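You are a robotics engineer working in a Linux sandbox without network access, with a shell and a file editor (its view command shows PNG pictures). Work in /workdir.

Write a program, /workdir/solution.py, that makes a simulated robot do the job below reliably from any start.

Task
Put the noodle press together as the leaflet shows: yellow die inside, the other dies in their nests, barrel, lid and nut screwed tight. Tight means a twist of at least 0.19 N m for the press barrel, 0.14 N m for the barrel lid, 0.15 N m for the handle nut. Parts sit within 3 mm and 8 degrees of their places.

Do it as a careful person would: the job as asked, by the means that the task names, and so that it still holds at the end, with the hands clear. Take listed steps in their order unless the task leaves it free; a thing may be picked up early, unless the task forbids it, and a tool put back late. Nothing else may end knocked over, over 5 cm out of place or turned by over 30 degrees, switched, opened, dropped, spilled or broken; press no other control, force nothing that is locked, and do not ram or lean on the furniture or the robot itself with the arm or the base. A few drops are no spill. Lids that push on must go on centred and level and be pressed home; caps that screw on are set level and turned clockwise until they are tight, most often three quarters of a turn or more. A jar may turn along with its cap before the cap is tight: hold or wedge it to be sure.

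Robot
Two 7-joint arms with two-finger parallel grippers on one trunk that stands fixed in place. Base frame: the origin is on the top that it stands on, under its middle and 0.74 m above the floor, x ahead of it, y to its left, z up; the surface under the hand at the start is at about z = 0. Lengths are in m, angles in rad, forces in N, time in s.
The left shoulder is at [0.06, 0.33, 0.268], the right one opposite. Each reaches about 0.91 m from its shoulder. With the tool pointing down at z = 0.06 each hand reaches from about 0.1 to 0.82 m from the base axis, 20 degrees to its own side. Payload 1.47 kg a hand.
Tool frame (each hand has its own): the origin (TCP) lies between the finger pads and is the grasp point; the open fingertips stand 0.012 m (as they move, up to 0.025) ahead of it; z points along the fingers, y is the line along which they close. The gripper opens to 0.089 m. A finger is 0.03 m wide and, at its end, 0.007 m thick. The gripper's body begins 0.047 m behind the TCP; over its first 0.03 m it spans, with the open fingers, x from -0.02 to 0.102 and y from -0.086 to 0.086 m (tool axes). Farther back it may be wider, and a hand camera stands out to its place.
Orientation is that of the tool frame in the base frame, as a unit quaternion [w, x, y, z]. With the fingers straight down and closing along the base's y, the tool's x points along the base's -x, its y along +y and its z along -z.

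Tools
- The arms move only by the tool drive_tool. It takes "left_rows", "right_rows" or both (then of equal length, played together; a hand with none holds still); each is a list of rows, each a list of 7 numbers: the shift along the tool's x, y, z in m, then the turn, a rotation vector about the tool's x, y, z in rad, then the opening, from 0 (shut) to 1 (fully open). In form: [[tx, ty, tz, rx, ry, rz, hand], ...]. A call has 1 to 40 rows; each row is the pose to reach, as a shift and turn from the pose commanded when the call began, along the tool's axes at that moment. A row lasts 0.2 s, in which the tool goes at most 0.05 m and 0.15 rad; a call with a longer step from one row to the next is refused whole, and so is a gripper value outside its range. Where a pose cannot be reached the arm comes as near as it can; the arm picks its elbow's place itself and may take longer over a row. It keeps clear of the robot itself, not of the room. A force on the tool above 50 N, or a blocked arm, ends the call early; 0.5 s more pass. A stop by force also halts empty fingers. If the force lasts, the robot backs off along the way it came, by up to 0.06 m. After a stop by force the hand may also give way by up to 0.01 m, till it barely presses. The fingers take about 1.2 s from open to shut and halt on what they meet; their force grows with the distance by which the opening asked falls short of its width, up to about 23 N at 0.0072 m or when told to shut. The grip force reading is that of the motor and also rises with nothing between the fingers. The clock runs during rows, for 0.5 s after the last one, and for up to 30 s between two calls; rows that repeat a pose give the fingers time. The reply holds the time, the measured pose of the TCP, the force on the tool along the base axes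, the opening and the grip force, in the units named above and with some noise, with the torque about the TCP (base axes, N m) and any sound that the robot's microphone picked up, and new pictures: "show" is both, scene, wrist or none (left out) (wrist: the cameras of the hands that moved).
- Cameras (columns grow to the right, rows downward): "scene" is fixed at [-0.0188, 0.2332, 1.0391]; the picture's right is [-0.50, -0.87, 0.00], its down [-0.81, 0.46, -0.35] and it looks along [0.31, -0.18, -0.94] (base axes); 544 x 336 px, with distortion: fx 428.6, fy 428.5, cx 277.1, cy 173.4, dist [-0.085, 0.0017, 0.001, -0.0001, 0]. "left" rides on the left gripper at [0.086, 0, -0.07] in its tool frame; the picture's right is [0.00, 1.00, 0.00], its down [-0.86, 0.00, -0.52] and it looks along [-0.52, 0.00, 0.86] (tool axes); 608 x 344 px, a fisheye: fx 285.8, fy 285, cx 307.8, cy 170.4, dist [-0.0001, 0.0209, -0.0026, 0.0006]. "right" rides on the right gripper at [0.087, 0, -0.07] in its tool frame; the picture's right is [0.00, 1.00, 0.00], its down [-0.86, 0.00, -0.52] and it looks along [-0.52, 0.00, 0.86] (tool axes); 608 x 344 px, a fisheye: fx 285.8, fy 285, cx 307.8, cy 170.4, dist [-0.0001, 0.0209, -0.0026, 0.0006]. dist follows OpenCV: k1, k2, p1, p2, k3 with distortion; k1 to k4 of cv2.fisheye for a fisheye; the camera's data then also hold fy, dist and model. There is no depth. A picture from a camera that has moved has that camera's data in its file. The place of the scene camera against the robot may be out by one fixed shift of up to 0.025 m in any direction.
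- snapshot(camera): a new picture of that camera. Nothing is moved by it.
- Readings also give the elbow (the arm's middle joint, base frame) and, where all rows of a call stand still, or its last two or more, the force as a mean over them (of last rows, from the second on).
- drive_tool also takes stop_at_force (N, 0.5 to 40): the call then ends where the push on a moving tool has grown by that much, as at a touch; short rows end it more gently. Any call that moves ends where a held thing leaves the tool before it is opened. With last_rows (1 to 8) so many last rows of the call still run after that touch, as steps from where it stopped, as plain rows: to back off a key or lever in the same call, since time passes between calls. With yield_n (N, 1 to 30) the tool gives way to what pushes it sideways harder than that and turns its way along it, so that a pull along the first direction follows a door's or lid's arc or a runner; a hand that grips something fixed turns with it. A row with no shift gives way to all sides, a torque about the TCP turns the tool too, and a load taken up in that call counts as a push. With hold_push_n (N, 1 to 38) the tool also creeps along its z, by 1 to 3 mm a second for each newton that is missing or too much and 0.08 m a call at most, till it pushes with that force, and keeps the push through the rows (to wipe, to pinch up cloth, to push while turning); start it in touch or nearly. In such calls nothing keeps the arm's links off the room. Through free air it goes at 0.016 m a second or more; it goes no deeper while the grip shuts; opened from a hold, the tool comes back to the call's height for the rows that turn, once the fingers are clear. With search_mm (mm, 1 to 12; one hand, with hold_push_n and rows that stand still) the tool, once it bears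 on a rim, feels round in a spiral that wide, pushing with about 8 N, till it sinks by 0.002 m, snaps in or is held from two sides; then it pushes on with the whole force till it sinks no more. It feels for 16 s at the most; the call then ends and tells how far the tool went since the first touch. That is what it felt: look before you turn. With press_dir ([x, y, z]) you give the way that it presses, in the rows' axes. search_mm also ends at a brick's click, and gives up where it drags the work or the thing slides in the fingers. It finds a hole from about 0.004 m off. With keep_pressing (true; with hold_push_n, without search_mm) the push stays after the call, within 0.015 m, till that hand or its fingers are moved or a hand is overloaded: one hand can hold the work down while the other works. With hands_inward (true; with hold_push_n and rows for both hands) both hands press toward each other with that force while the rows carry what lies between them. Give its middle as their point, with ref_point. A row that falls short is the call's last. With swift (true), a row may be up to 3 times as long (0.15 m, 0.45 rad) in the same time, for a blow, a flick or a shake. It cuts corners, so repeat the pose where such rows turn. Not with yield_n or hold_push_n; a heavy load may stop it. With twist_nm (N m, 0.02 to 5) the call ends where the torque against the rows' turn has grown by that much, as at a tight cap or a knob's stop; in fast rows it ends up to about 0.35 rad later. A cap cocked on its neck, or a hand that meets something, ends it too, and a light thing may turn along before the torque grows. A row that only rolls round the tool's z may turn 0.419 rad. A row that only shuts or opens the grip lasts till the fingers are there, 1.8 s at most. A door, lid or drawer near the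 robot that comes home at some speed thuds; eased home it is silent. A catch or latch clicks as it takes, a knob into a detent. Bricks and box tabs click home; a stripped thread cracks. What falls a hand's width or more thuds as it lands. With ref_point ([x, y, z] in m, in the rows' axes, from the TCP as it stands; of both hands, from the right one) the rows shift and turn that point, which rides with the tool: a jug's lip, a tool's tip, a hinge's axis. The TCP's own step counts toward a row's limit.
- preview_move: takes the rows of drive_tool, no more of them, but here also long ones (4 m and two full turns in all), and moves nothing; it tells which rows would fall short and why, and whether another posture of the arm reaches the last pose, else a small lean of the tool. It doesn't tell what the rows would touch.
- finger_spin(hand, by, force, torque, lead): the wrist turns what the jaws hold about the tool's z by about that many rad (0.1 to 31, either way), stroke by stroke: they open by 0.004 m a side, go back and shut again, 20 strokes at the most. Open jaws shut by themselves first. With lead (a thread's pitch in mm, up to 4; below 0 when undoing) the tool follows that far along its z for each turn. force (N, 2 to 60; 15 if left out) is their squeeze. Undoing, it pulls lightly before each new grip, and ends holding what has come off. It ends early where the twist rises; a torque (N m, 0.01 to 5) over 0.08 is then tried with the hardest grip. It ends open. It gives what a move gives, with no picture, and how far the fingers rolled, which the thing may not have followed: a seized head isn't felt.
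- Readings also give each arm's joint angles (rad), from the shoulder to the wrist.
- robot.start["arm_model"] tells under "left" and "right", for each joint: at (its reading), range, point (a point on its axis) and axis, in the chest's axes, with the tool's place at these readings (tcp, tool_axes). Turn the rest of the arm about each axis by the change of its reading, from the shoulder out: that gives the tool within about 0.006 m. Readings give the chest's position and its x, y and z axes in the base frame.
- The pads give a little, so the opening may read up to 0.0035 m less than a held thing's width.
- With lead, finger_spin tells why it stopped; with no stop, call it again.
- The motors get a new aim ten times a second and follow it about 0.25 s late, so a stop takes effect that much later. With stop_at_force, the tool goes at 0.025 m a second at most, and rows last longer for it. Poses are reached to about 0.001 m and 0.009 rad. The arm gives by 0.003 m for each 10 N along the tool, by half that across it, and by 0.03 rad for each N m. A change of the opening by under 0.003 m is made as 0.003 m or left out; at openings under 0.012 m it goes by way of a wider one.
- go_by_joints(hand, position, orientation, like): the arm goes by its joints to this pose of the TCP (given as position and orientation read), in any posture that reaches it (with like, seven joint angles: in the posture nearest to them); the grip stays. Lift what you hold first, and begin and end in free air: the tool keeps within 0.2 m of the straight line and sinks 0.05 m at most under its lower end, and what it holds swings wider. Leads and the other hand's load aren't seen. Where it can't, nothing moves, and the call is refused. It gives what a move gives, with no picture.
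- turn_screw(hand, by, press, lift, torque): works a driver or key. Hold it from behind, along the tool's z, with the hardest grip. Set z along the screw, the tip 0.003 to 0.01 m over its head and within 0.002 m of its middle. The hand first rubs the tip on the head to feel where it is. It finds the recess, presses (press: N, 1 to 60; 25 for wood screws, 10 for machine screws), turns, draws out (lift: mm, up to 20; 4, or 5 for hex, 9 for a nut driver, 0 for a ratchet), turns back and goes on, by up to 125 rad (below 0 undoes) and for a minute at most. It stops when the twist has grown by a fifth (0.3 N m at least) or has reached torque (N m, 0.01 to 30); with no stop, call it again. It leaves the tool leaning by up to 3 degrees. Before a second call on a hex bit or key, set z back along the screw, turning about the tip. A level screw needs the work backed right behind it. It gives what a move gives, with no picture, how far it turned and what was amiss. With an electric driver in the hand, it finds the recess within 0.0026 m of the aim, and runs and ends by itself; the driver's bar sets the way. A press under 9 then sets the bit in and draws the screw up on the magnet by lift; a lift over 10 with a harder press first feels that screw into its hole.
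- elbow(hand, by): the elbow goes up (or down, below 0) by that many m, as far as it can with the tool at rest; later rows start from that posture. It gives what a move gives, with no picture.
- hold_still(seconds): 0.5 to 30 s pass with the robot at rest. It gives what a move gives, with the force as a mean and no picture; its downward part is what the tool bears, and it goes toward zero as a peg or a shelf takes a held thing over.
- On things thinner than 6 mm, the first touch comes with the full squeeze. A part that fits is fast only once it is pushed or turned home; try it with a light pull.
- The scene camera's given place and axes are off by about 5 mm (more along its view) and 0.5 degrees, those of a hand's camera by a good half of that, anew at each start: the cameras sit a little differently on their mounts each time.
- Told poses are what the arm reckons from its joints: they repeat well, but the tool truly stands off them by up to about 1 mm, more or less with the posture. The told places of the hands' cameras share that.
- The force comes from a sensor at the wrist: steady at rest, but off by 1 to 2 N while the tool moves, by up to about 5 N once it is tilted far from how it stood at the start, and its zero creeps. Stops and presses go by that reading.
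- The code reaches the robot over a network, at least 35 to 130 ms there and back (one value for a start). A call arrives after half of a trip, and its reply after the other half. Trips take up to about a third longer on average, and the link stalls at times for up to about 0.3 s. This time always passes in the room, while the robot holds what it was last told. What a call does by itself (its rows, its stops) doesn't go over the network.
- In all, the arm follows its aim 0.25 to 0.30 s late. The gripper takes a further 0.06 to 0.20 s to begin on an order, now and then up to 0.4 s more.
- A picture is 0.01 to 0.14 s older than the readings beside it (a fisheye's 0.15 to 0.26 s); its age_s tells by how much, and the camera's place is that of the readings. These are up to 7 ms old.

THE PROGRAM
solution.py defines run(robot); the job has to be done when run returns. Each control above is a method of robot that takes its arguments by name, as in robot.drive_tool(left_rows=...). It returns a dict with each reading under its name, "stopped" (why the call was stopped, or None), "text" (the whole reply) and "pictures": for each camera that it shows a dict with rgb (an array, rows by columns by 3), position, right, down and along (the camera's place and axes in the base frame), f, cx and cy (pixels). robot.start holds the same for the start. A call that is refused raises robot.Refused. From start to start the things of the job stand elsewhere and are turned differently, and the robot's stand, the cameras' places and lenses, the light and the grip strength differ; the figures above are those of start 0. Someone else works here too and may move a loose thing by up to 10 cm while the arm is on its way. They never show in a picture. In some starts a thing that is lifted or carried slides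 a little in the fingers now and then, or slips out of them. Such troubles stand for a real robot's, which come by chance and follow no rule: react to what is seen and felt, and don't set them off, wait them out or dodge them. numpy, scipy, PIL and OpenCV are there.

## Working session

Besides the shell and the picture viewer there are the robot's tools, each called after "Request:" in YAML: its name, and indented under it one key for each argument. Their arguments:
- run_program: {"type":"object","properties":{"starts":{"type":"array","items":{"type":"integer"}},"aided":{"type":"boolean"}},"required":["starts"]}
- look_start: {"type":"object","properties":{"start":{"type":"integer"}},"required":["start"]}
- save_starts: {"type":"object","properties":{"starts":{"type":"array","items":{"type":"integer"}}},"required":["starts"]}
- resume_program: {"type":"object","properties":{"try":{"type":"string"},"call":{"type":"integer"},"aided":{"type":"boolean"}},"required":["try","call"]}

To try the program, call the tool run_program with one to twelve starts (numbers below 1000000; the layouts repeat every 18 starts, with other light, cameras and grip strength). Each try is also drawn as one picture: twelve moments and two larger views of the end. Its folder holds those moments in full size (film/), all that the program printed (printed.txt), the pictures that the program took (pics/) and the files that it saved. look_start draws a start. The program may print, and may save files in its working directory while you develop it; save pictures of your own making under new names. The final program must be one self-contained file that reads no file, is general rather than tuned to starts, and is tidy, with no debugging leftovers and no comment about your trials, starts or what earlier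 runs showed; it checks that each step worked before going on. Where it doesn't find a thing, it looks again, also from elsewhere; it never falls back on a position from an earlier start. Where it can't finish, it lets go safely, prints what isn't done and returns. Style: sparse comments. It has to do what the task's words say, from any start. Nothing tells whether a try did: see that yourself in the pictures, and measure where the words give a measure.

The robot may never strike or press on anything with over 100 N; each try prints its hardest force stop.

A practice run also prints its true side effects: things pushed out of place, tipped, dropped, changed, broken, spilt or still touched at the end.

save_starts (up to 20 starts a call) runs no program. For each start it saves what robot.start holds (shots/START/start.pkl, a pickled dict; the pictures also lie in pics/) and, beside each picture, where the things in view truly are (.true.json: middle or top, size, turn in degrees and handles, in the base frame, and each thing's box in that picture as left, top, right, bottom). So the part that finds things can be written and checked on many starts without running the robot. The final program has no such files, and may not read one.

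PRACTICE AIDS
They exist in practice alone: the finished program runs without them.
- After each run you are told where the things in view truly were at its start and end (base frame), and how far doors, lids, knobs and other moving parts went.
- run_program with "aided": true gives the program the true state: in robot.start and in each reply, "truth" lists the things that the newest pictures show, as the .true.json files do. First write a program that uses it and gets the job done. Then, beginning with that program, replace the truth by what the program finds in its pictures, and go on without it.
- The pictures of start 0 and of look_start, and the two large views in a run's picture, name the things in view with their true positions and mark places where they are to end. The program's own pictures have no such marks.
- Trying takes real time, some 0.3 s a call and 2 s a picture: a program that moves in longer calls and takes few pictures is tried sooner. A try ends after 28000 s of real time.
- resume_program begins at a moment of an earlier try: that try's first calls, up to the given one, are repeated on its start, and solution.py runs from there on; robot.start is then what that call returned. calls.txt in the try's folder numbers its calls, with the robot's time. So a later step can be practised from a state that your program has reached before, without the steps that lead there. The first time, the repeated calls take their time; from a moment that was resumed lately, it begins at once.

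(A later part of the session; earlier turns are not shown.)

```bash
cd /workdir; cat src/f_job.py
```

```text
# ---------------------------------------------------------------- the parts

class Part:
    """Given in mm: its width between the pads and the height of the fingertips over its foot, then the height of its foot
    where it meets the press, where lowering it ends, and where it belongs. A thread has a lead and a twist (N m) to reach."""

    def __init__(self, name, width, tips, entry, stop, home, place=(0, RING_Y), period=0.0, lead=0, twist=0.0,
                 headings=turns(16), aside=0.0, spare=20.0, squeeze=8.0, play=2.0):
        self.name, self.shape, self.period, self.lead, self.twist, self.headings = name, SHAPES[name], period, lead, twist, headings
        self.width, self.tips, self.entry, self.stop, self.home, self.aside, self.play = np.array([width, tips, entry, stop, home, aside, play]) / 1000
        self.open, self.shut = (width + spare) / 1000, (width - squeeze) / 1000
        self.place = np.array(place) / 1000
        balls = balls_of(self.shape)
        self.length = max(solid.frame[2, 3] + solid.half[2] for solid in self.shape)
        self.radius = (norm(balls[:, :2]) + balls[:, 3]).max()

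    def middle(self, T):
        return T[:3, 3] + self.length / 2 * T[:3, 2]

    def depth(self, T):
        """How far its lowest point lies under its middle."""
        return abs(T[2, 2]) * self.length / 2 + np.sin(tilt_of(T)) * self.radius

    def grips(self, T, leans):
        """Poses in the hand that it may get when it is taken from T."""
        if abs(T[2, 2]) < 0.7:
            heading = np.arctan2(T[1, 2], T[0, 2])
            tools = [downward(self.middle(T), heading + turn, lean) @ pose(z=-0.008) for turn in (0, PI) for lean in leans]
        else:
            foot = pose(*self.middle(T) - (0, 0, self.length / 2), yaw_of(T))
            tools = [foot @ downward((0, 0, self.tips), heading, lean) @ pose(0.013 * np.sign(lean), aside, -reach_of_tips(self.width))
                     for heading in self.headings for aside in {self.aside, -self.aside} for lean in leans]
        return inverse(np.array(tools)) @ T


PARTS = [
    *(Part(name, 50.8, 3, 16, 12.5, 10, (k * NEST_PITCH, NEST_Y)) for k, name in zip((-1, 0, 1), DIES)),
    Part("holder", 58.8, 17, 73, 64, 64, period=PI),
    Part("yellow die", 50.8, 5, 94, 89, 72),
    Part("gasket", 8.4, 0, 94, 94, 81, headings=(PI / 2, -PI / 2), aside=21.1, spare=7.6, squeeze=8.4),
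    Part("barrel", 50.8, 48, 94, 94, 86, lead=3, twist=0.33, spare=24),
    Part("plunger", 12, 95, 166, 81, 81, spare=28),
    Part("lid", 58, 7, 213, 161, 153, lead=3, twist=0.3, play=4),
    Part("buffer ring", 28, 3, 213, 186, 171, squeeze=6, play=17),
    Part("handle", 24, 3, 213, 187, 187, period=PI, headings=(0, PI)),
    Part("nut", 25.6, 4, 213, 209, 203, lead=1, twist=0.22),
]
HANDLE, NUT = PARTS[-2:]
LEANS = np.radians([0, 22, -22, 40, -37, 52, -50])
STROKE = 5 * PI / 8
NO_PLAN = np.inf, None, None, None
PLAIN_SIGHT = 0.3


def best_of(spots):
    """The best spot for each hand and goal, in order."""
    best = {}
    for spot in sorted(spots, key=lambda s: s.cost):
        best.setdefault((spot.hand, spot.index), spot)
    return list(best.values())


def way_back(tools):
    return np.array([0, 0, 0.15]) - 0.1 * tools[..., :3, 2] * (1, 1, 0)


# ---------------------------------------------------------------- taking things from the table

class Fetcher(Scene):
    """Picks parts up, by way of a better place on the table if need be."""

    def picks(self, part, T, leans):
        """Spots from which to take the part at T, each with the grip that it gives."""
        grips = part.grips(T, leans)
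        tools = T @ inverse(grips)
        ignore = [part.name] + ["rest"] * (part.name == "gasket")
        costs = np.arccos(np.clip(-tools[:, 2, 2], 0, 1)) * (tilt_of(T) < 0.7)
        spots = best_of(s for hand in HANDS for s in self.spots(hand, tools, way_back(tools), load_of(part.open), ignore, costs))
        return [(spot, grips[spot.index]) for spot in spots]

    def rests(self, part, hand, grip, point, attitude):
        """Spots that set the part down at a point of the table, turned like `attitude` but for its heading."""
        T = shifted(attitude, (0, 0, part.depth(attitude) + 0.006) - part.middle(attitude))
        tools = np.array([pose(*point, 0, yaw) @ T @ inverse(grip) for yaw in turns(16)])
        return self.spots(hand, tools, way_back(tools), load_of(part.open), [part.name])

    def sight(self, hand, part):
        """Look at a part that lies under the hand."""
        before = self.things[part.name]
        T, support = best_fit(part.shape, [before], [self.look(hand)], ON_TABLE, self.solids([part.name]))
        if support < PLAIN_SIGHT:
            raise Trouble(f"the {part.name} is not where it was")
        self.things[part.name] = aligned(T, before, part.period)
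        return self.things[part.name]

    def pick(self, part, spot, grip):
        hand = spot.hand
        self.withdraw(hand)
        self.jaws(hand, part.open)
        self.go(spot)
        T = self.sight(hand, part)
        goal = T @ inverse(grip)
        above = part.middle(T)[2] + part.depth(T) + 0.05 - goal[2, 3]
        self.line(hand, shifted(goal, spot.back * above / spot.back[2]), touch=10)
        goal = self.sight(hand, part) @ inverse(grip)
        if part.tips:
            self.line(hand, goal, 0.005, touch=8)
        else:
            self.line(hand, raised(goal, -0.003), 0.003, touch=2.5)
        if self.tool(hand)[2, 3] > goal[2, 3] + 0.002:
            raise Trouble(f"the fingers met something on the way to the {part.name}")
        if not -0.004 < self.jaws(hand, part.shut) - part.width < 0.005:
            raise Trouble(f"the fingers did not close on the {part.name}")
        self.handled.add(part.name)
        grip = inverse(self.tool(hand)) @ self.things.pop(part.name)
        self.held[hand] = part.name, shifted(grip, (0, (inverse(goal) @ self.tool(hand))[1, 3], 0))
        self.withdraw(hand)

    def release(self, hand, part, T):
        self.held[hand], self.things[part.name] = None, T
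        self.jaws(hand, min(part.open, part.width + 0.008))

    def put_down(self, part, spot):
        hand, grip = spot.hand, self.held[spot.hand][1]
        self.go(spot)
        if self.line(hand, raised(spot.goal, 0.02), touch=10):
            raise Trouble(f"the {part.name} met something over the table")
        self.line(hand, raised(spot.goal, -0.012), 0.003, touch=4)
        T = self.tool(hand) @ grip
        self.release(hand, part, raised(T, part.depth(T) - part.middle(T)[2]))
        self.jaws(hand, part.open)
        self.withdraw(hand)

    def detour(self, part, onward):
        """The cheapest way to move the part to a better place, and to stand it up: its cost, with that of going `onward`
        from there, the spot and grip to take it, and the spot to set it down."""
        T = self.things[part.name]
        upright = tilt_of(T) < 0.7
        picks = self.picks(part, T, LEANS)
        picks = [pick for hand in HANDS for pick in [p for p in picks if p[0].hand == hand][:4 if upright else 14]]
        points = self.free_places(part.name, T[:3, 3], part.radius if upright else max(part.radius, part.length / 2))
        best = NO_PLAN
        for number, point in enumerate(points[:12] if picks else []):
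            if best[0] < 1.5 + number:
                break
            later = onward(pose(*point))
            for (attitude, extra), (spot, grip) in itertools.product([(np.eye(4), 1)] + [(T, 5)] * (not upright), picks):
                cost = later + extra + spot.cost
                for rest in self.rests(part, spot.hand, grip, point, attitude)[:1] if cost < best[0] else []:
                    best = min(best, (cost + rest.cost, spot, grip, rest), key=lambda plan: plan[0])
        return best


# ---------------------------------------------------------------- building the press

class Job(Fetcher):

    def __init__(self, robot):
        super().__init__(robot)
        self.handle_turn = 0.0

    def target(self, part, height):
        return self.things["stand"] @ pose(*part.place, height, self.handle_turn * (part is HANDLE))

    def seats(self, part, hand, grip, others=None):
        """Spots that lower the part into its place."""
        T = self.target(part, part.stop + 0.006)
        tools = [T @ pose(yaw=yaw) @ inverse(grip) for yaw in turns(2 if part.period else 16)]
        return self.spots(hand, tools, (0, 0, max(part.entry + 0.035, 0.15) - part.stop), load_of(part.open), [part.name],
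                          others=others, sweep=STROKE * bool(part.lead or part is HANDLE))

    def plan(self, part, T):
        """The cheapest pick after which the same hand can lower the part into its place."""
        tried, best = set(), NO_PLAN
        for spot, grip in self.picks(part, T, [0]) if tilt_of(T) < 0.7 else []:
            key = spot.hand, spot.index * bool(part.period or part.aside)
            if key not in tried and spot.cost < best[0] - 0.7:
                tried.add(key)
                for seat in self.seats(part, spot.hand, grip)[:1]:
                    best = min(best, (spot.cost + seat.cost, spot, grip, None), key=lambda plan: plan[0])
        return best

    def fetch(self, part):
        """Get the part into a hand that can bring it to its place."""
        for _ in range(4):
            if part.name not in self.things:
                self.search(part.name)
            plan = self.plan(part, self.things[part.name])
            if plan[0] > 3:
                plan = min(plan, self.detour(part, lambda T: self.plan(part, T)[0]), key=lambda plan: plan[0])
            _, spot, grip, rest = plan
            if not spot:
                break
            self.pick(part, spot, grip)
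            if not rest:
                return spot.hand
            self.put_down(part, rest)
        raise Trouble(f"no hand gets at the {part.name}")

    def sight_press(self, view, part, blockers):
        """Correct the place of the press from a view of where this part goes."""
        T = self.target(part, part.entry)
        shape = placed([s for name in self.press if name != part.name for s in placed(SHAPES[name], self.things[name])], inverse(T))
        seen, support = best_fit(shape, [T], [view], (0.002, 0.002, 0, 0, 0, 0.01), blockers)
        for name in self.press:
            self.things[name] = seen @ inverse(T) @ self.things[name]

    def sight_grip(self, hand, part, view):
        """Correct the pose of the part in the hand."""
        tool = self.tool(hand)
        T, support = best_fit(part.shape, [tool @ self.held[hand][1]], [view], (0.0015, 0.0003, 0.0002, 0.002, 0.003, 0.04), axes=tool[:3, :3])
        self.held[hand] = part.name, inverse(tool) @ T
        return T

    def insert(self, hand, part):
        spots = self.seats(part, hand, self.held[hand][1])
        if not spots:
            raise Trouble(f"the {hand} hand cannot bring the {part.name} to its place")
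        self.go(spots[0])
        self.line(hand, raised(spots[0].goal, part.entry + 0.03 - part.stop), touch=10)
        view = self.look(hand)
        T = self.sight_grip(hand, part, view)
        self.sight_press(view, part, placed(part.shape, T))
        target = aligned(self.target(part, part.stop), T, part.period)
        level = pose(*T[:3, 3], yaw_of(T))
        goal = target @ inverse(level) @ self.tool(hand)
        self.line(hand, raised(goal, part.entry - part.stop + 0.008), touch=8)
        for searches in itertools.count():
            self.line(hand, raised(goal, -0.004), 0.003, touch=4)
            high = self.tool(hand)[2, 3] - goal[2, 3]
            if high < part.play:
                break
            if searches > 2 * (part is HANDLE):
                raise Trouble(f"the {part.name} does not go in")
            if part is HANDLE and high < 0.02:
                self.find_square(hand)
            else:
                self.drive(hand, np.zeros((2, 6)), hold_push_n=5, search_mm=3)
            goal[:2, 3] = self.tool(hand)[:2, 3]
        self.line(hand, raised(self.aim[hand], 0.001))
        self.release(hand, part, self.target(part, part.stop if part.lead else part.home))
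        self.withdraw(hand)

    def find_square(self, hand):
        """Turn the handle, pressing lightly, till it has passed a square's quarter turn; then turn it back with the plunger."""
        before = self.aim[hand]
        self.drive(hand, np.outer(np.arange(1, 41), (0, 0, 0, 0, 0, 0.042)), hold_push_n=3)
        self.line(hand, shifted(before, self.tool(hand)[:3, 3] - before[:3, 3]))

    def check(self, hand, part, height):
        """See whether the part sits in its place with its foot at this height."""
        view = self.look(hand)
        self.sight_press(view, part, placed(part.shape, self.target(part, height)))
        target = self.target(part, height)
        T, support = best_fit(part.shape, [target], [view], (0.0015, 0.0015, 0, 0, 0, 0.04), self.solids([part.name]))
        self.things[part.name] = target
        return T

    def place(self, part):
        if part is HANDLE:
            self.choose_handle_turn()
        for attempt in range(6):
            self.whim = 0.5 * attempt
            try:
                if attempt:
                    self.recover(part)
                hand = self.holder() or self.fetch(part)
                self.insert(hand, part)
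                self.check(hand, part, part.stop if part.lead else part.home)
                self.press.append(part.name)
                return
            except Trouble as trouble:
                print(trouble)
        raise Trouble(f"the {part.name} is not in its place")

    def holder(self):
        return next((hand for hand in HANDS if self.held[hand]), None)

    def recover(self, part):
        for hand in HANDS:
            if self.way_out[hand] is not None and not self.held[hand]:
                self.jaws(hand, part.open)
            self.withdraw(hand)
        if not self.holder():
            self.search(part.name)

    def turners(self, part, hands=HANDS, others=None):
        grip = part.grips(np.eye(4), [0])[0]
        return best_of(spot for hand in hands for spot in self.seats(part, hand, grip, others))

    def holds(self, headings):
        """The best pair of spots: one hand takes an end of the handle, level and along a heading, and the other the nut."""
        axis = self.target(HANDLE, HANDLE.home + 0.008)[:3, 3]
        tools = np.array([downward(axis, heading, -PI / 2) @ pose(z=-0.063) for heading in headings])
        costs = 0.3 * (np.abs(wrap(headings - yaw_of(self.things["stand"]), PI)) > 0.01)
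        load, pairs = load_of(0.05), []
        for hold in best_of(s for hand in HANDS for s in self.spots(hand, tools, -0.06 * tools[:, :3, 2], load, ["handle", "nut"], costs)):
            if len(pairs) < 4:
                others = self.body(hold.hand, hold.way, load)
                pairs += [(hold, turner) for turner in self.turners(NUT, [other(hold.hand)], others)[:1]]
        if not pairs:
            raise Trouble("no hand can hold the handle")
        return min(pairs, key=lambda pair: pair[0].cost + pair[1].cost)

    def choose_handle_turn(self):
        turn = turns(24)
        self.handle_turn = turn[self.holds(yaw_of(self.things["stand"]) + turn)[0].index] % PI

    def stroke(self, hand, angle, **options):
        """Turn what is between the jaws clockwise, and roll back with them open."""
        before = self.aim[hand]
        stopped = self.call("finger_spin", hand=hand, by=angle, force=20, **options)
        self.aim[hand], self.opening[hand] = self.tool(hand), self.width(hand)
        self.line(hand, raised(before, self.aim[hand][2, 3] - before[2, 3]))
        return stopped

    def tighten(self, part):
        hold = None
        if part is NUT:
            hold, spot = self.holds(yaw_of(self.things["handle"]) + turns(2))
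        else:
            spot = self.turners(part)[0]
        hand = spot.hand
        if hold:
            self.jaws(hold.hand, 0.05)
            self.go(hold)
            if self.line(hold.hand, hold.goal, 0.005, touch=6):
                raise Trouble("the fingers met something on the way to the handle")
            self.jaws(hold.hand, HANDLE.shut)
        self.jaws(hand, part.open)
        self.go(spot)
        T = self.check(hand, part, part.stop)
        goal = shifted(spot.goal, np.r_[T[:2, 3] - spot.goal[:2, 3], -0.006])
        if self.line(hand, goal, 0.005, touch=6):
            raise Trouble(f"the fingers met something on the way to the {part.name}")
        for _ in range(26):
            if self.stroke(hand, STROKE, torque=part.twist, lead=part.lead):
                break
        self.stroke(hand, 1.0, torque=part.twist, lead=part.lead)
        self.things[part.name] = self.target(part, part.home)
        if hold:
            self.jaws(hold.hand, 0.05)
            self.park(hold.hand)
            if self.handle_turn > 0.1:
                for _ in range(2):
                    self.stroke(hand, self.handle_turn / 2)
                self.handle_turn = 0.0
                self.things["handle"] = self.target(HANDLE, HANDLE.home)
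        self.withdraw(hand)
        self.check(hand, part, part.home)

    def work(self):
        self.survey([part.name for part in PARTS])
        for part in PARTS:
            self.place(part)
            if part.lead:
                self.tighten(part)
        for hand in HANDS:
            self.park(hand)


def run(robot):
    try:
        Job(robot).work()
    except Trouble as trouble:
        print("not done:", trouble)
```

```bash
cd /workdir; cat dev/main.py src/z_dev.py mk.sh lg.sh tmp/env.py tmp/v3.py tmp/e2.py
```

```text
LAST={}
_fit=fit
def fit(*a,**k):
    r=_fit(*a,**k); LAST['fit']=r; return r
def vec(A,B):
    v=np.r_[1000*(B[:3,3]-A[:3,3]),np.degrees(Rotation.from_matrix(B[:3,:3]@A[:3,:3].T).as_rotvec())]; return v.round(1).tolist()
_print=print
def print(*a): _print(*a); log('PRINT',*a)
class Dev(Job):
    def tr(s,n):
        t=s.robot.truth.get(n); return f"true={t['centre']} z={t['foot_top_z']} yaw={t['yaw']} tilt={t.get('tilt')}" if t else ''
    def err(s,n,T):
        t=s.robot.truth.get(n)
        if not t: return ''
        p=[p for p in PARTS if p.name==n]; m=p[0].middle(T) if p else T[:3,3]
        return f"err={(1000*(m-t['centre']))[:2].round(1).tolist()} z={1000*T[2,3]:.1f}/{1000*t['foot_top_z'][0]:.0f} tilt={np.degrees(tilt_of(T)):.1f}/{t.get('tilt')} yaw={np.degrees(yaw_of(T)):.0f}/{t['yaw']:.0f}"
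    def note(s,tag):
        s.robot.tag=tag
        pickle.dump(dict(n=s.robot.n,meta=tag,things=dict(s.things),held=dict(s.held),mounts={h:m.copy() for h,m in s.mounts.items()},press=list(s.press)),s.robot.g); s.robot.g.flush()
    def survey(s,names):
        s.robot.tag='survey'; super().survey(names); s.note('surveyed')
        for n,T in s.things.items(): log('FOUND',n,s.err(n,T))
    def place(s,p): log('=====',p.name,f'call {s.robot.n} cpu {time.process_time():.0f}'); s.note('place '+p.name); return super().place(p)
    def tighten(s,p): log('===== tighten',p.name,f'call {s.robot.n}'); s.note('tighten '+p.name); return super().tighten(p)
    def pick(s,p,spot,grip): log('PICK',p.name,spot.hand,f'{spot.cost:.1f} lean {np.degrees(np.arccos(np.clip(-spot.goal[2,2],-1,1))):.0f}'); s.picking=p; return super().pick(p,spot,grip)
    def put_down(s,p,spot): log('PUT',p.name,f'{spot.cost:.1f}',spot.goal[:3,3]); return super().put_down(p,spot)
    def sight(s,h,p):
        s.note('sight '+p.name)
        try: return super().sight(h,p)
        finally: log('SIGHT',p.name,s.err(p.name,s.things[p.name]) if p.name in s.things else '',f"s={LAST['fit'][1]:.2f}")
    def insert(s,h,p):
        s.robot.tag='insert '+p.name; return super().insert(h,p)
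    def sight_grip(s,h,p,v):
        s.note('grip '+p.name); g=s.held[h][1]; r=super().sight_grip(h,p,v); F=LAST['fit']; t=s.tool(h)
        fr=best_fit(p.shape,[t@g],[v],(0.004,0.0003,0.004,0.003,0.1,0.05),axes=t[:3,:3])
        tr=s.robot.truth[p.name]; sl=1000*(carry(inverse(t),np.array([tr['centre']]))[0]-s.true_grip)
        log('GRIP',p.name,s.err(p.name,F[0]),f"s={F[1]:.2f}",'ch',vec(g,inverse(t)@F[0])[:1],f'free s={fr[1]:.2f}',np.array(vec(g,inverse(t)@fr[0]))[[0,2,4]].tolist(),'slide',sl.round(0).tolist()); return r
    def jaws(s,h,w):
        r=super().jaws(h,w)
        if getattr(s,'picking',None) and w<s.picking.width: s.true_grip=carry(inverse(s.tool(h)),np.array([s.robot.truth[s.picking.name]['centre']]))[0]; s.picking=None
        return r
    def sight_press(s,v,p,b):
        T=s.target(p,0); r=super().sight_press(v,p,b); log('PRESS',s.err('stand',s.things['stand']),f"s={LAST['fit'][1]:.2f}",'change',vec(T,s.target(p,0))[:2],'axis',s.target(p,0)[:2,3]); return r
    def check(s,h,p,z):
        s.robot.tag='check '+p.name; s.note('check '+p.name)
        try: return super().check(h,p,z)
        finally: log('CHECK',p.name,s.err(p.name,LAST['fit'][0]),f"s={LAST['fit'][1]:.2f}",'off',vec(s.target(p,z),LAST['fit'][0])[:2],s.tr(p.name))
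def run(robot):
    spy=Spy(robot); spy.g=open('meta.pkl','wb')
    try: Dev(spy).work()
    except Trouble as t: print('not done:',t); log(traceback.format_exc())
    except Exception: print('CRASH',traceback.format_exc()[-600:]); log(traceback.format_exc())


import pickle, time, traceback
LOG=open('log.txt','w')
def log(*a): LOG.write(' '.join(map(str,a))+'\n'); LOG.flush()
np.set_printoptions(precision=4,suppress=True,linewidth=200)
NAMES={'press stand':'stand','thin noodle die':'yellow die','flat noodle die':'green die','thick noodle die':'orange die','wide noodle die':'blue die','die holder':'holder','barrel gasket':'gasket','press plunger':'plunger','buffer ring':'buffer ring','press handle':'handle','press barrel':'barrel','barrel lid':'lid','handle nut':'nut','leaflet':'leaflet','wooden rest':'rest'}
def true_pose(t):
    n=NAMES[t['name']]; a=np.radians(t['yaw']); x,y,z=t['centre']
    if n=='barrel' and t['foot_top_z'][1]-t['foot_top_z'][0]<0.07: return pose(x,y,z,a,PI/2)@pose(z=-0.04)
    return pose(x,y,t['foot_top_z'][0],a)
class Spy:
    def __init__(s,robot):
        s.r=robot; s.Refused=robot.Refused; s.start=robot.start; s.n=0; s.truth={}; s.tag=''; s.f=open('views.pkl','wb'); s.note(s.start)
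        pickle.dump({k:v for k,v in s.start.items() if k!='pictures'},s.f)
    def note(s,r):
        for t in r.get('truth') or []:
            if t['name'] in NAMES: s.truth[NAMES[t['name']]]=t
    def __getattr__(s,m):
        def f(**kw):
            s.n+=1; h=kw.get('hand') or ('left' if 'left_rows' in kw else 'right')
            try: r=getattr(s.r,m)(**kw)
            except s.Refused as e: log(f'#{s.n} {m} REFUSED {e}'); raise
            s.note(r)
            if h+'_position' in r:
                o={k:v for k,v in kw.items() if k not in('hand','position','orientation','like','left_rows','right_rows')}
                dq=f" dq={np.abs(np.array(kw['like'])-r[h+'_joint angles']).max():.3f}" if 'like' in kw else ''
                if 'like' in kw and np.abs(np.array(kw['like'])-r[h+'_joint angles']).max()>0.2: dq+=f" like={np.round(kw['like'],2).tolist()} got={np.round(r[h+'_joint angles'],2).tolist()}"
                snd=[l for l in r['text'].split('\n') if l.startswith(('sound','fingers rolled','heard'))or 'thud' in l or 'crack' in l or 'felt' in l or 'first touch' in l]
                log(f"#{s.n} {m[:5]} {h[0]} t={r['t']} p={r[h+'_position']} F={r[h+'_ft_force']} w={r[h+'_grip_width']} g={r[h+'_grasp_force']} q7={r[h+'_joint angles'][6]} Tz={r[h+'_torque'][2]}{dq} {o or ''} {(r['stopped'] or '').replace('the force on the tool changed by as much as was asked; the commanded pose','FORCE')[:150]} {snd or ''}")
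            if r.get('pictures'):
                pickle.dump(dict(n=s.n,tag=s.tag,state={k:v for k,v in r.items() if k not in('text','truth')},truth=dict(s.truth),seen=[NAMES.get(t['name']) for t in r.get('truth') or []]),s.f); s.f.flush()
            return r
        return f
#!/bin/bash
# mk.sh: final build; mk.sh FILE...: dev build with the given extra files
cd /workdir
if [ $# = 0 ]; then cat src/[a-y]_*.py > solution.py; else cat src/[a-y]_*.py src/z_dev.py "$@" > solution.py; fi
python -m py_compile solution.py
#!/bin/bash
# lg.sh RUN [from-regex [to-regex]] : compact log without call lines ; CALLS=1 to include
f=runs/$1/log.txt
if [ -n "$2" ]; then sed -n "/$2/,/${3:-NOPE}/p" $f; else cat $f; fi | { if [ -z "$CALLS" ]; then grep -v "^#"; else cat; fi; } | grep -v -e FOUND -e '^  ' -e Traceback | sed -e 's/ z=-\?0.0\/0 tilt=0.0\/0//' -e 's/ true=.*//' -e 's/, /,/g' -e "s/'stop_at_force'/sf/" -e 's/ axis .*//' -e 's/ now lies on the row.*//' | cut -c1-${W:-170}
import pickle,time,json,glob,sys
sys.path.insert(0,'/workdir')
import os
for f in sorted(glob.glob('/workdir/src/[a-y]_*.py')): exec(compile(open(f).read(),f,'exec'))
np.set_printoptions(precision=3,suppress=True,linewidth=150)
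NAMES={'press stand':'stand','thin noodle die':'yellow die','flat noodle die':'green die','thick noodle die':'orange die','wide noodle die':'blue die','die holder':'holder','barrel gasket':'gasket','press plunger':'plunger','buffer ring':'buffer ring','press handle':'handle','press barrel':'barrel','barrel lid':'lid','handle nut':'nut','leaflet':'leaflet','wooden rest':'rest'}
def true_pose(t):
    n=NAMES[t['name']]; a=np.radians(t['yaw']); x,y,z=t['centre']
    if n=='barrel' and t['foot_top_z'][1]-t['foot_top_z'][0]<0.07: return pose(x,y,z,a,PI/2)@pose(z=-0.04)
    return pose(x,y,t['foot_top_z'][0],a)
class Fake:
    Refused=RuntimeError
    def __init__(s,k): s.start=pickle.load(open(f'/workdir/shots/{k}/start.pkl','rb'))
class Kin:
    """kinematic stand-in for the robot"""
    Refused=RuntimeError
    def __init__(s,k):
        s.start=pickle.load(open(f'/workdir/shots/{k}/start.pkl','rb')); s.s=dict(s.start); s.s['pictures']={}; s.n=0
        s.arms={h:Arm(s.start['arm_model'][h],np.array([0,0,0.268])) for h in HANDS}
    def put(s,h,q):
        T=s.arms[h].forward(np.array([q]))[0][0]; s.s=dict(s.s); s.n+=1
        s.s[h+'_joint angles']=list(q); s.s[h+'_position']=T[:3,3].tolist(); s.s[h+'_orientation']=np.roll(Rotation.from_matrix(T[:3,:3]).as_quat(),1).tolist(); return s.s
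    def go_by_joints(s,hand,position,orientation,like): return s.put(hand,like)
    def drive_tool(s,left_rows=None,right_rows=None,**kw):
        h='left' if left_rows else 'right'; a=s.arms[h]; q=np.array([s.s[h+'_joint angles']]); T=a.forward(q)[0][0]
        for r in left_rows or right_rows: q,_=a.follow((T@from_vector(np.array(r[:6])))[None],q)
        s.s[h+'_grip_width']=r[6]*MAX_WIDTH; return s.put(h,q[0])
def records(run):
    f=open(glob.glob(f'/workdir/runs/{run}/views.pkl')[0],'rb'); start=pickle.load(f); out=[]
    try:
        while 1: out.append(pickle.load(f))
    except EOFError: pass
    return start,out
def sheet(ims,cols,out='/workdir/tmp/a.png'):
    H=max(i.shape[0] for i in ims);W=max(i.shape[1] for i in ims)
    ims=[cv2.copyMakeBorder(np.ascontiguousarray(i),0,H-i.shape[0],0,W-i.shape[1],0) for i in ims]
    while len(ims)%cols: ims.append(np.zeros_like(ims[0]))
    cv2.imwrite(out,np.vstack([np.hstack(ims[j:j+cols]) for j in range(0,len(ims),cols)])[...,::-1])
class Rec:
    def __init__(s,st): s.start=st
def load(run,tags=None):
    st,R=records(run); r=Scene(Rec(st)); V=[]
    for x in R:
        if tags and x['tag'] not in tags: continue
        r.state=x['state']
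        for h,p in x['state']['pictures'].items():
            if h not in HANDS: continue
            v=r.view(h)
            v.hand,v.tag,v.rgb,v.tool,v.truth,v.n,v.width=h,x['tag'],p['rgb'],r.tool(h),{n:true_pose(t) for n,t in x['truth'].items()},x['n'],r.width(h); V.append(v)
    return r,V
def draw(v,solids,k=2,crop=True,blockers=(),gamma=0.8,pad=25,mask=False):
    im=(255*np.clip(v.rgb/np.percentile(v.rgb,99),0,1)**gamma).astype(np.uint8)
    if mask: im[v.open==0]//=2; im[v.open==0,2]+=100
    im=cv2.resize(im,None,fx=k,fy=k,interpolation=cv2.INTER_CUBIC if k>1 else cv2.INTER_AREA); U=[]
    for s in solids:
        P,uv,n=trace(v,s,blockers); U.append(uv)
        for p in (uv+0.5)*k-0.5: cv2.circle(im,tuple(np.round(p*16).astype(int).tolist()),8 if k<3 else 14,(0,255,0),-1,cv2.LINE_AA,4)
    U=np.vstack(U) if U else []
    if crop and len(U):
        a=np.maximum((U.min(0)-pad)*k,0).astype(int); b=((U.max(0)+pad)*k).astype(int); im=im[a[1]:b[1],a[0]:b[0]]
    return im[::-1,::-1]

RUNS=['019_start3','020_start21','020_start18','020_start2','020_start10']+[f'022_start{k}' for k in(37,40,41,42,43,52,53)]

def metas(run):
    f=open(glob.glob(f'/workdir/runs/{run}/meta.pkl')[0],'rb'); out=[]
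    try:
        while 1: out.append(pickle.load(f))
    except EOFError: pass
    return out
def loadm(run):
    """scene, views (with calibrated mounts), metas"""
    M=metas(run); st,R=records(run); r=Scene(Rec(st))
    if M:
        for h in HANDS: r.mounts[h][:]=M[0]['mounts'][h]
    V=[]
    for x in R:
        r.state=x['state']
        for h,p in x['state']['pictures'].items():
            if h not in HANDS: continue
            v=r.view(h)
            v.hand,v.tag,v.rgb,v.tool,v.truth,v.n,v.width=h,x['tag'],p['rgb'],r.tool(h),{n:true_pose(t) for n,t in x['truth'].items()},x['n'],r.width(h); v.raw=x['truth']; V.append(v)
    return r,V,M
exec(open('/workdir/tmp/env.py').read())
ims=[]
def crop(v,name,k,G=None,pad=22):
    G=v.truth[name] if G is None else G
    a=draw(v,[placed(SHAPES[name],G)],k=k,pad=pad); uv=trace(v,placed(SHAPES[name],G),())[1]
    im=(255*np.clip(v.rgb/np.percentile(v.rgb,99),0,1)**0.8).astype(np.uint8); im=cv2.resize(im,None,fx=k,fy=k,interpolation=cv2.INTER_CUBIC)
    lo=np.maximum((uv.min(0)-pad)*k,0).astype(int); hi=((uv.max(0)+pad)*k).astype(int)
    return [cv2.resize(np.ascontiguousarray(x),(300,260)) for x in (im[lo[1]:hi[1],lo[0]:hi[0]][::-1,::-1],a)]
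if __name__=='__main__':
    r,V,M=loadm('027_start1')
    for m in [m for m in M if m['meta']=='sight holder'][2:4]: ims+=crop([v for v in V if v.n==m['n']+1][0],'holder',3)
    m=[m for m in M if m['meta']=='grip holder'][0]; ims+=crop([v for v in V if v.n==m['n']][0],'holder',2)
    r,V,M=loadm('027_start13')
    ms=[m for m in M if m['meta']=='sight barrel']
    for m in [ms[k] for k in (0,1,3,7,9)]: ims+=crop([v for v in V if v.n==m['n']+1][0],'barrel',3)
    sheet(ims,4)
exec(open('/workdir/tmp/env.py').read())
rng=np.random.default_rng(1)
P={p.name:p for p in PARTS}
out={}
for run in sys.argv[1:]:
    r,V,M=loadm(run)
    for m in M:
        if not m['meta'].startswith('sight '): continue
        name=m['meta'][6:]; v=[v for v in V if v.n==m['n']+1]
        if not v or name not in v[0].truth: continue
        v=v[0]; G=v.truth[name]; part=P[name]
        if name=='barrel' and tilt_of(G)>1:
            G=max([shifted(pose(yaw=a)@shifted(G,-part.middle(G)),part.middle(G)) for a in turns(4)],key=lambda T:fit(part.shape,T,[v],ON_TABLE)[1])
        bl=[s for n,T in m['things'].items() if n!=name for s in placed(SHAPES[n],T)]
        E=[];S=[];A=[]
        for k in range(4):
            T0=stepped(G,np.r_[rng.normal(size=2)*0.002,0,0,0,rng.normal()*0.08],np.eye(3))
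            T,s=best_fit(part.shape,[T0],[v],ON_TABLE,bl); S.append(s)
            E.append(np.r_[1000*(part.middle(T)-part.middle(G))[:2],np.degrees(Rotation.from_matrix(T[:3,:3]@G[:3,:3].T).as_rotvec()[2])*(name in('holder','handle') or tilt_of(G)>1)])
            a=rng.uniform(0,7); d=rng.uniform(0.025,0.07); T0=shifted(G,(d*np.cos(a),d*np.sin(a),0))
            if distance(bl,T0[None,:3,3])[0]>0.04: A.append(best_fit(part.shape,[T0],[v],ON_TABLE,bl)[1])
        o=out.setdefault(name+(' lying' if tilt_of(G)>1 else ''),[[],[],[]]); o[0]+=E; o[1]+=S; o[2]+=A
for n,(E,S,A) in out.items():
    E=np.abs(E); print(f'{n:13} n={len(S)//4:2} err max',E.max(0).round(1),'p80',np.percentile(E,80,axis=0).round(1),f'present {min(S):.2f} {np.median(S):.2f} absent {np.median(A or [0]):.2f} {max(A or [0]):.2f}')
```

```bash
cd /workdir; ./lg.sh 030_start2 '===== barrel'; echo; ./lg.sh 030_start3 '===== gasket'
```

```text
===== barrel call 227 cpu 85
PICK barrel right 0.5 lean 52
SIGHT barrel err=[-0.6,0.2] z=27.4/0 tilt=90.0/90 yaw=96/96 s=0.46
SIGHT barrel err=[-0.0,-1.5] z=27.4/0 tilt=90.0/90 yaw=96/96 s=0.47
PUT barrel 0.2 [ 0.4335 -0.1765  0.0523]
PICK barrel left 0.0 lean 0
SIGHT barrel err=[-0.6,-0.1] z=0.1/0 tilt=0.2/0 yaw=-135/45 s=0.32
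SIGHT barrel err=[-0.6,-0.1] z=0.1/0 tilt=0.2/0 yaw=-135/45 s=0.27
PRINT the barrel is not where it was
PRINT the barrel is not to be seen
PICK barrel left 0.4 lean 0
SIGHT barrel err=[-148.5,159.8] yaw=1/45 s=0.10
PRINT the barrel is not where it was
PRINT the barrel is not to be seen
PRINT the barrel is not to be seen
PRINT the barrel is not to be seen
PRINT not done: the barrel is not in its place
<run_path>.Trouble: the barrel is not in its place


===== gasket call 195 cpu 68
PICK gasket left 0.9 lean 22
SIGHT gasket err=[-0.6,-0.5] z=14.0/14 tilt=0.0/0 yaw=117/-63 s=0.58
SIGHT gasket err=[-0.7,-0.9] z=14.0/14 tilt=0.0/0 yaw=117/-63 s=0.66
PRINT the fingers did not close on the gasket
PICK gasket left 1.0 lean 22
SIGHT gasket err=[-1.0,-0.4] z=14.0/14 tilt=0.0/0 yaw=117/-60 s=0.58
SIGHT gasket err=[-0.7,-1.0] z=14.0/14 tilt=0.0/0 yaw=117/-60 s=0.68
PRINT the fingers did not close on the gasket
PICK gasket left 0.9 lean 22
SIGHT gasket err=[-1.1,-0.5] z=14.0/14 tilt=0.0/0 yaw=117/-57 s=0.56
SIGHT gasket err=[-1.2,-0.7] z=14.0/14 tilt=0.0/0 yaw=117/-57 s=0.69
PRINT the fingers did not close on the gasket
PICK gasket left 1.1 lean 22
SIGHT gasket err=[-0.5,0.1] z=14.0/14 tilt=0.0/0 yaw=117/-52 s=0.58
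SIGHT gasket err=[-0.9,-0.2] z=14.0/14 tilt=0.0/0 yaw=117/-52 s=0.64
PUT gasket 0.5 [0.353  0.2531 0.0339]
PICK gasket right 0.5 lean 0
SIGHT gasket err=[-3.4,-3.0] z=0.1/14 tilt=0.1/0 yaw=135/-16 s=0.47
SIGHT gasket err=[-6.1,-6.6] z=0.1/14 tilt=0.1/0 yaw=135/-16 s=0.40
PRINT the fingers met something on the way to the gasket
PICK gasket right 0.8 lean 0
SIGHT gasket err=[2.1,-4.0] z=14.0/0 tilt=0.0/21 yaw=135/-10 s=0.49
SIGHT gasket err=[2.3,-4.4] z=14.0/0 tilt=0.0/21 yaw=135/-10 s=0.33
PRINT the fingers did not close on the gasket
PICK gasket left 0.9 lean 0
SIGHT gasket err=[-0.1,-2.5] z=14.0/0 tilt=0.0/21 yaw=136/-10 s=0.49
SIGHT gasket err=[-0.8,-2.5] z=14.0/0 tilt=0.0/21 yaw=136/-10 s=0.36
GRIP gasket err=[-1.6,-1.6] z=130.1/124 tilt=0.4/11 yaw=-6/-148 s=0.36 ch [-1.6] free s=0.44 [-3.8,6.3,-6.1] slide [1.0,0.0,0.0]
PRESS err=[-1.7,-0.4] yaw=-163/-162 s=0.57 change [-1.3,-0.6]
PRESS err=[-1.7,-0.4] yaw=-163/-162 s=0.60 change [0.0,-0.0]
CHECK gasket err=[-2.8,-1.2] z=81.0/77 tilt=0.0/21 yaw=-165/-147 s=0.41 off [-3.2,0.5]
===== barrel call 366 cpu 147
PICK barrel right 0.6 lean 52
SIGHT barrel err=[0.1,1.7] z=27.4/0 tilt=90.0/90 yaw=68/68 s=0.55
SIGHT barrel err=[0.7,1.4] z=27.4/0 tilt=90.0/90 yaw=68/68 s=0.54
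PUT barrel 0.2 [ 0.3135 -0.1165  0.0523]
PICK barrel left 0.0 lean 0
SIGHT barrel err=[-2.6,-0.7] z=0.0/0 tilt=0.1/0 yaw=-135/45 s=0.54
SIGHT barrel err=[-2.2,-0.9] z=0.0/0 tilt=0.1/0 yaw=-135/45 s=0.56
GRIP barrel err=[-0.8,-1.1] z=130.3/130 tilt=0.4/0 yaw=133/-50 s=0.55 ch [0.0] free s=0.61 [-0.5,-1.8,-1.6] slide [-2.0,-1.0,0.0]
PRESS err=[-1.7,0.2] yaw=-163/-162 s=0.59 change [-0.1,0.5]
PRESS err=[-2.2,0.0] yaw=-163/-162 s=0.61 change [-0.4,-0.1]
CHECK barrel err=[-1.3,-1.4] z=94.0/94 tilt=0.0/0 yaw=-161/-50 s=0.60 off [0.8,-0.2]
===== tighten barrel call 413
PRESS err=[-1.7,1.1] yaw=-162/-162 s=0.56 change [0.9,1.2]
CHECK barrel err=[-0.7,0.1] z=94.0/94 tilt=0.0/0 yaw=-162/-50 s=0.52 off [0.5,0.1]
PRESS err=[-1.1,0.4] yaw=-162/-162 s=0.55 change [0.5,-0.7]
CHECK barrel err=[0.4,0.1] z=86.0/86 tilt=0.0/0 yaw=-163/132 s=0.54 off [1.1,-0.1]
===== plunger call 445 cpu 158
PICK plunger left 1.6 lean 50
SIGHT plunger err=[-1.6,0.7] yaw=31/-62 s=0.00
PRINT the plunger is not where it was
PICK plunger left 1.5 lean 37
SIGHT plunger err=[-1.5,-1.1] yaw=-4/-62 s=0.00
PRINT the plunger is not where it was
PICK plunger left 1.7 lean 37
SIGHT plunger err=[-1.6,-1.0] yaw=3/-62 s=0.00
PRINT the plunger is not where it was
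PICK plunger left 1.4 lean 50
SIGHT plunger err=[-1.2,-0.8] yaw=-2/-62 s=0.00
PRINT the plunger is not where it was
PICK plunger left 2.1 lean 37
SIGHT plunger err=[-1.4,-0.6] yaw=3/-62 s=0.00
PRINT the plunger is not where it was
PICK plunger left 1.6 lean 37
SIGHT plunger err=[-1.4,-0.9] yaw=-2/-62 s=0.00
PRINT the plunger is not where it was
PRINT not done: the plunger is not in its place
<run_path>.Trouble: the plunger is not in its place
```

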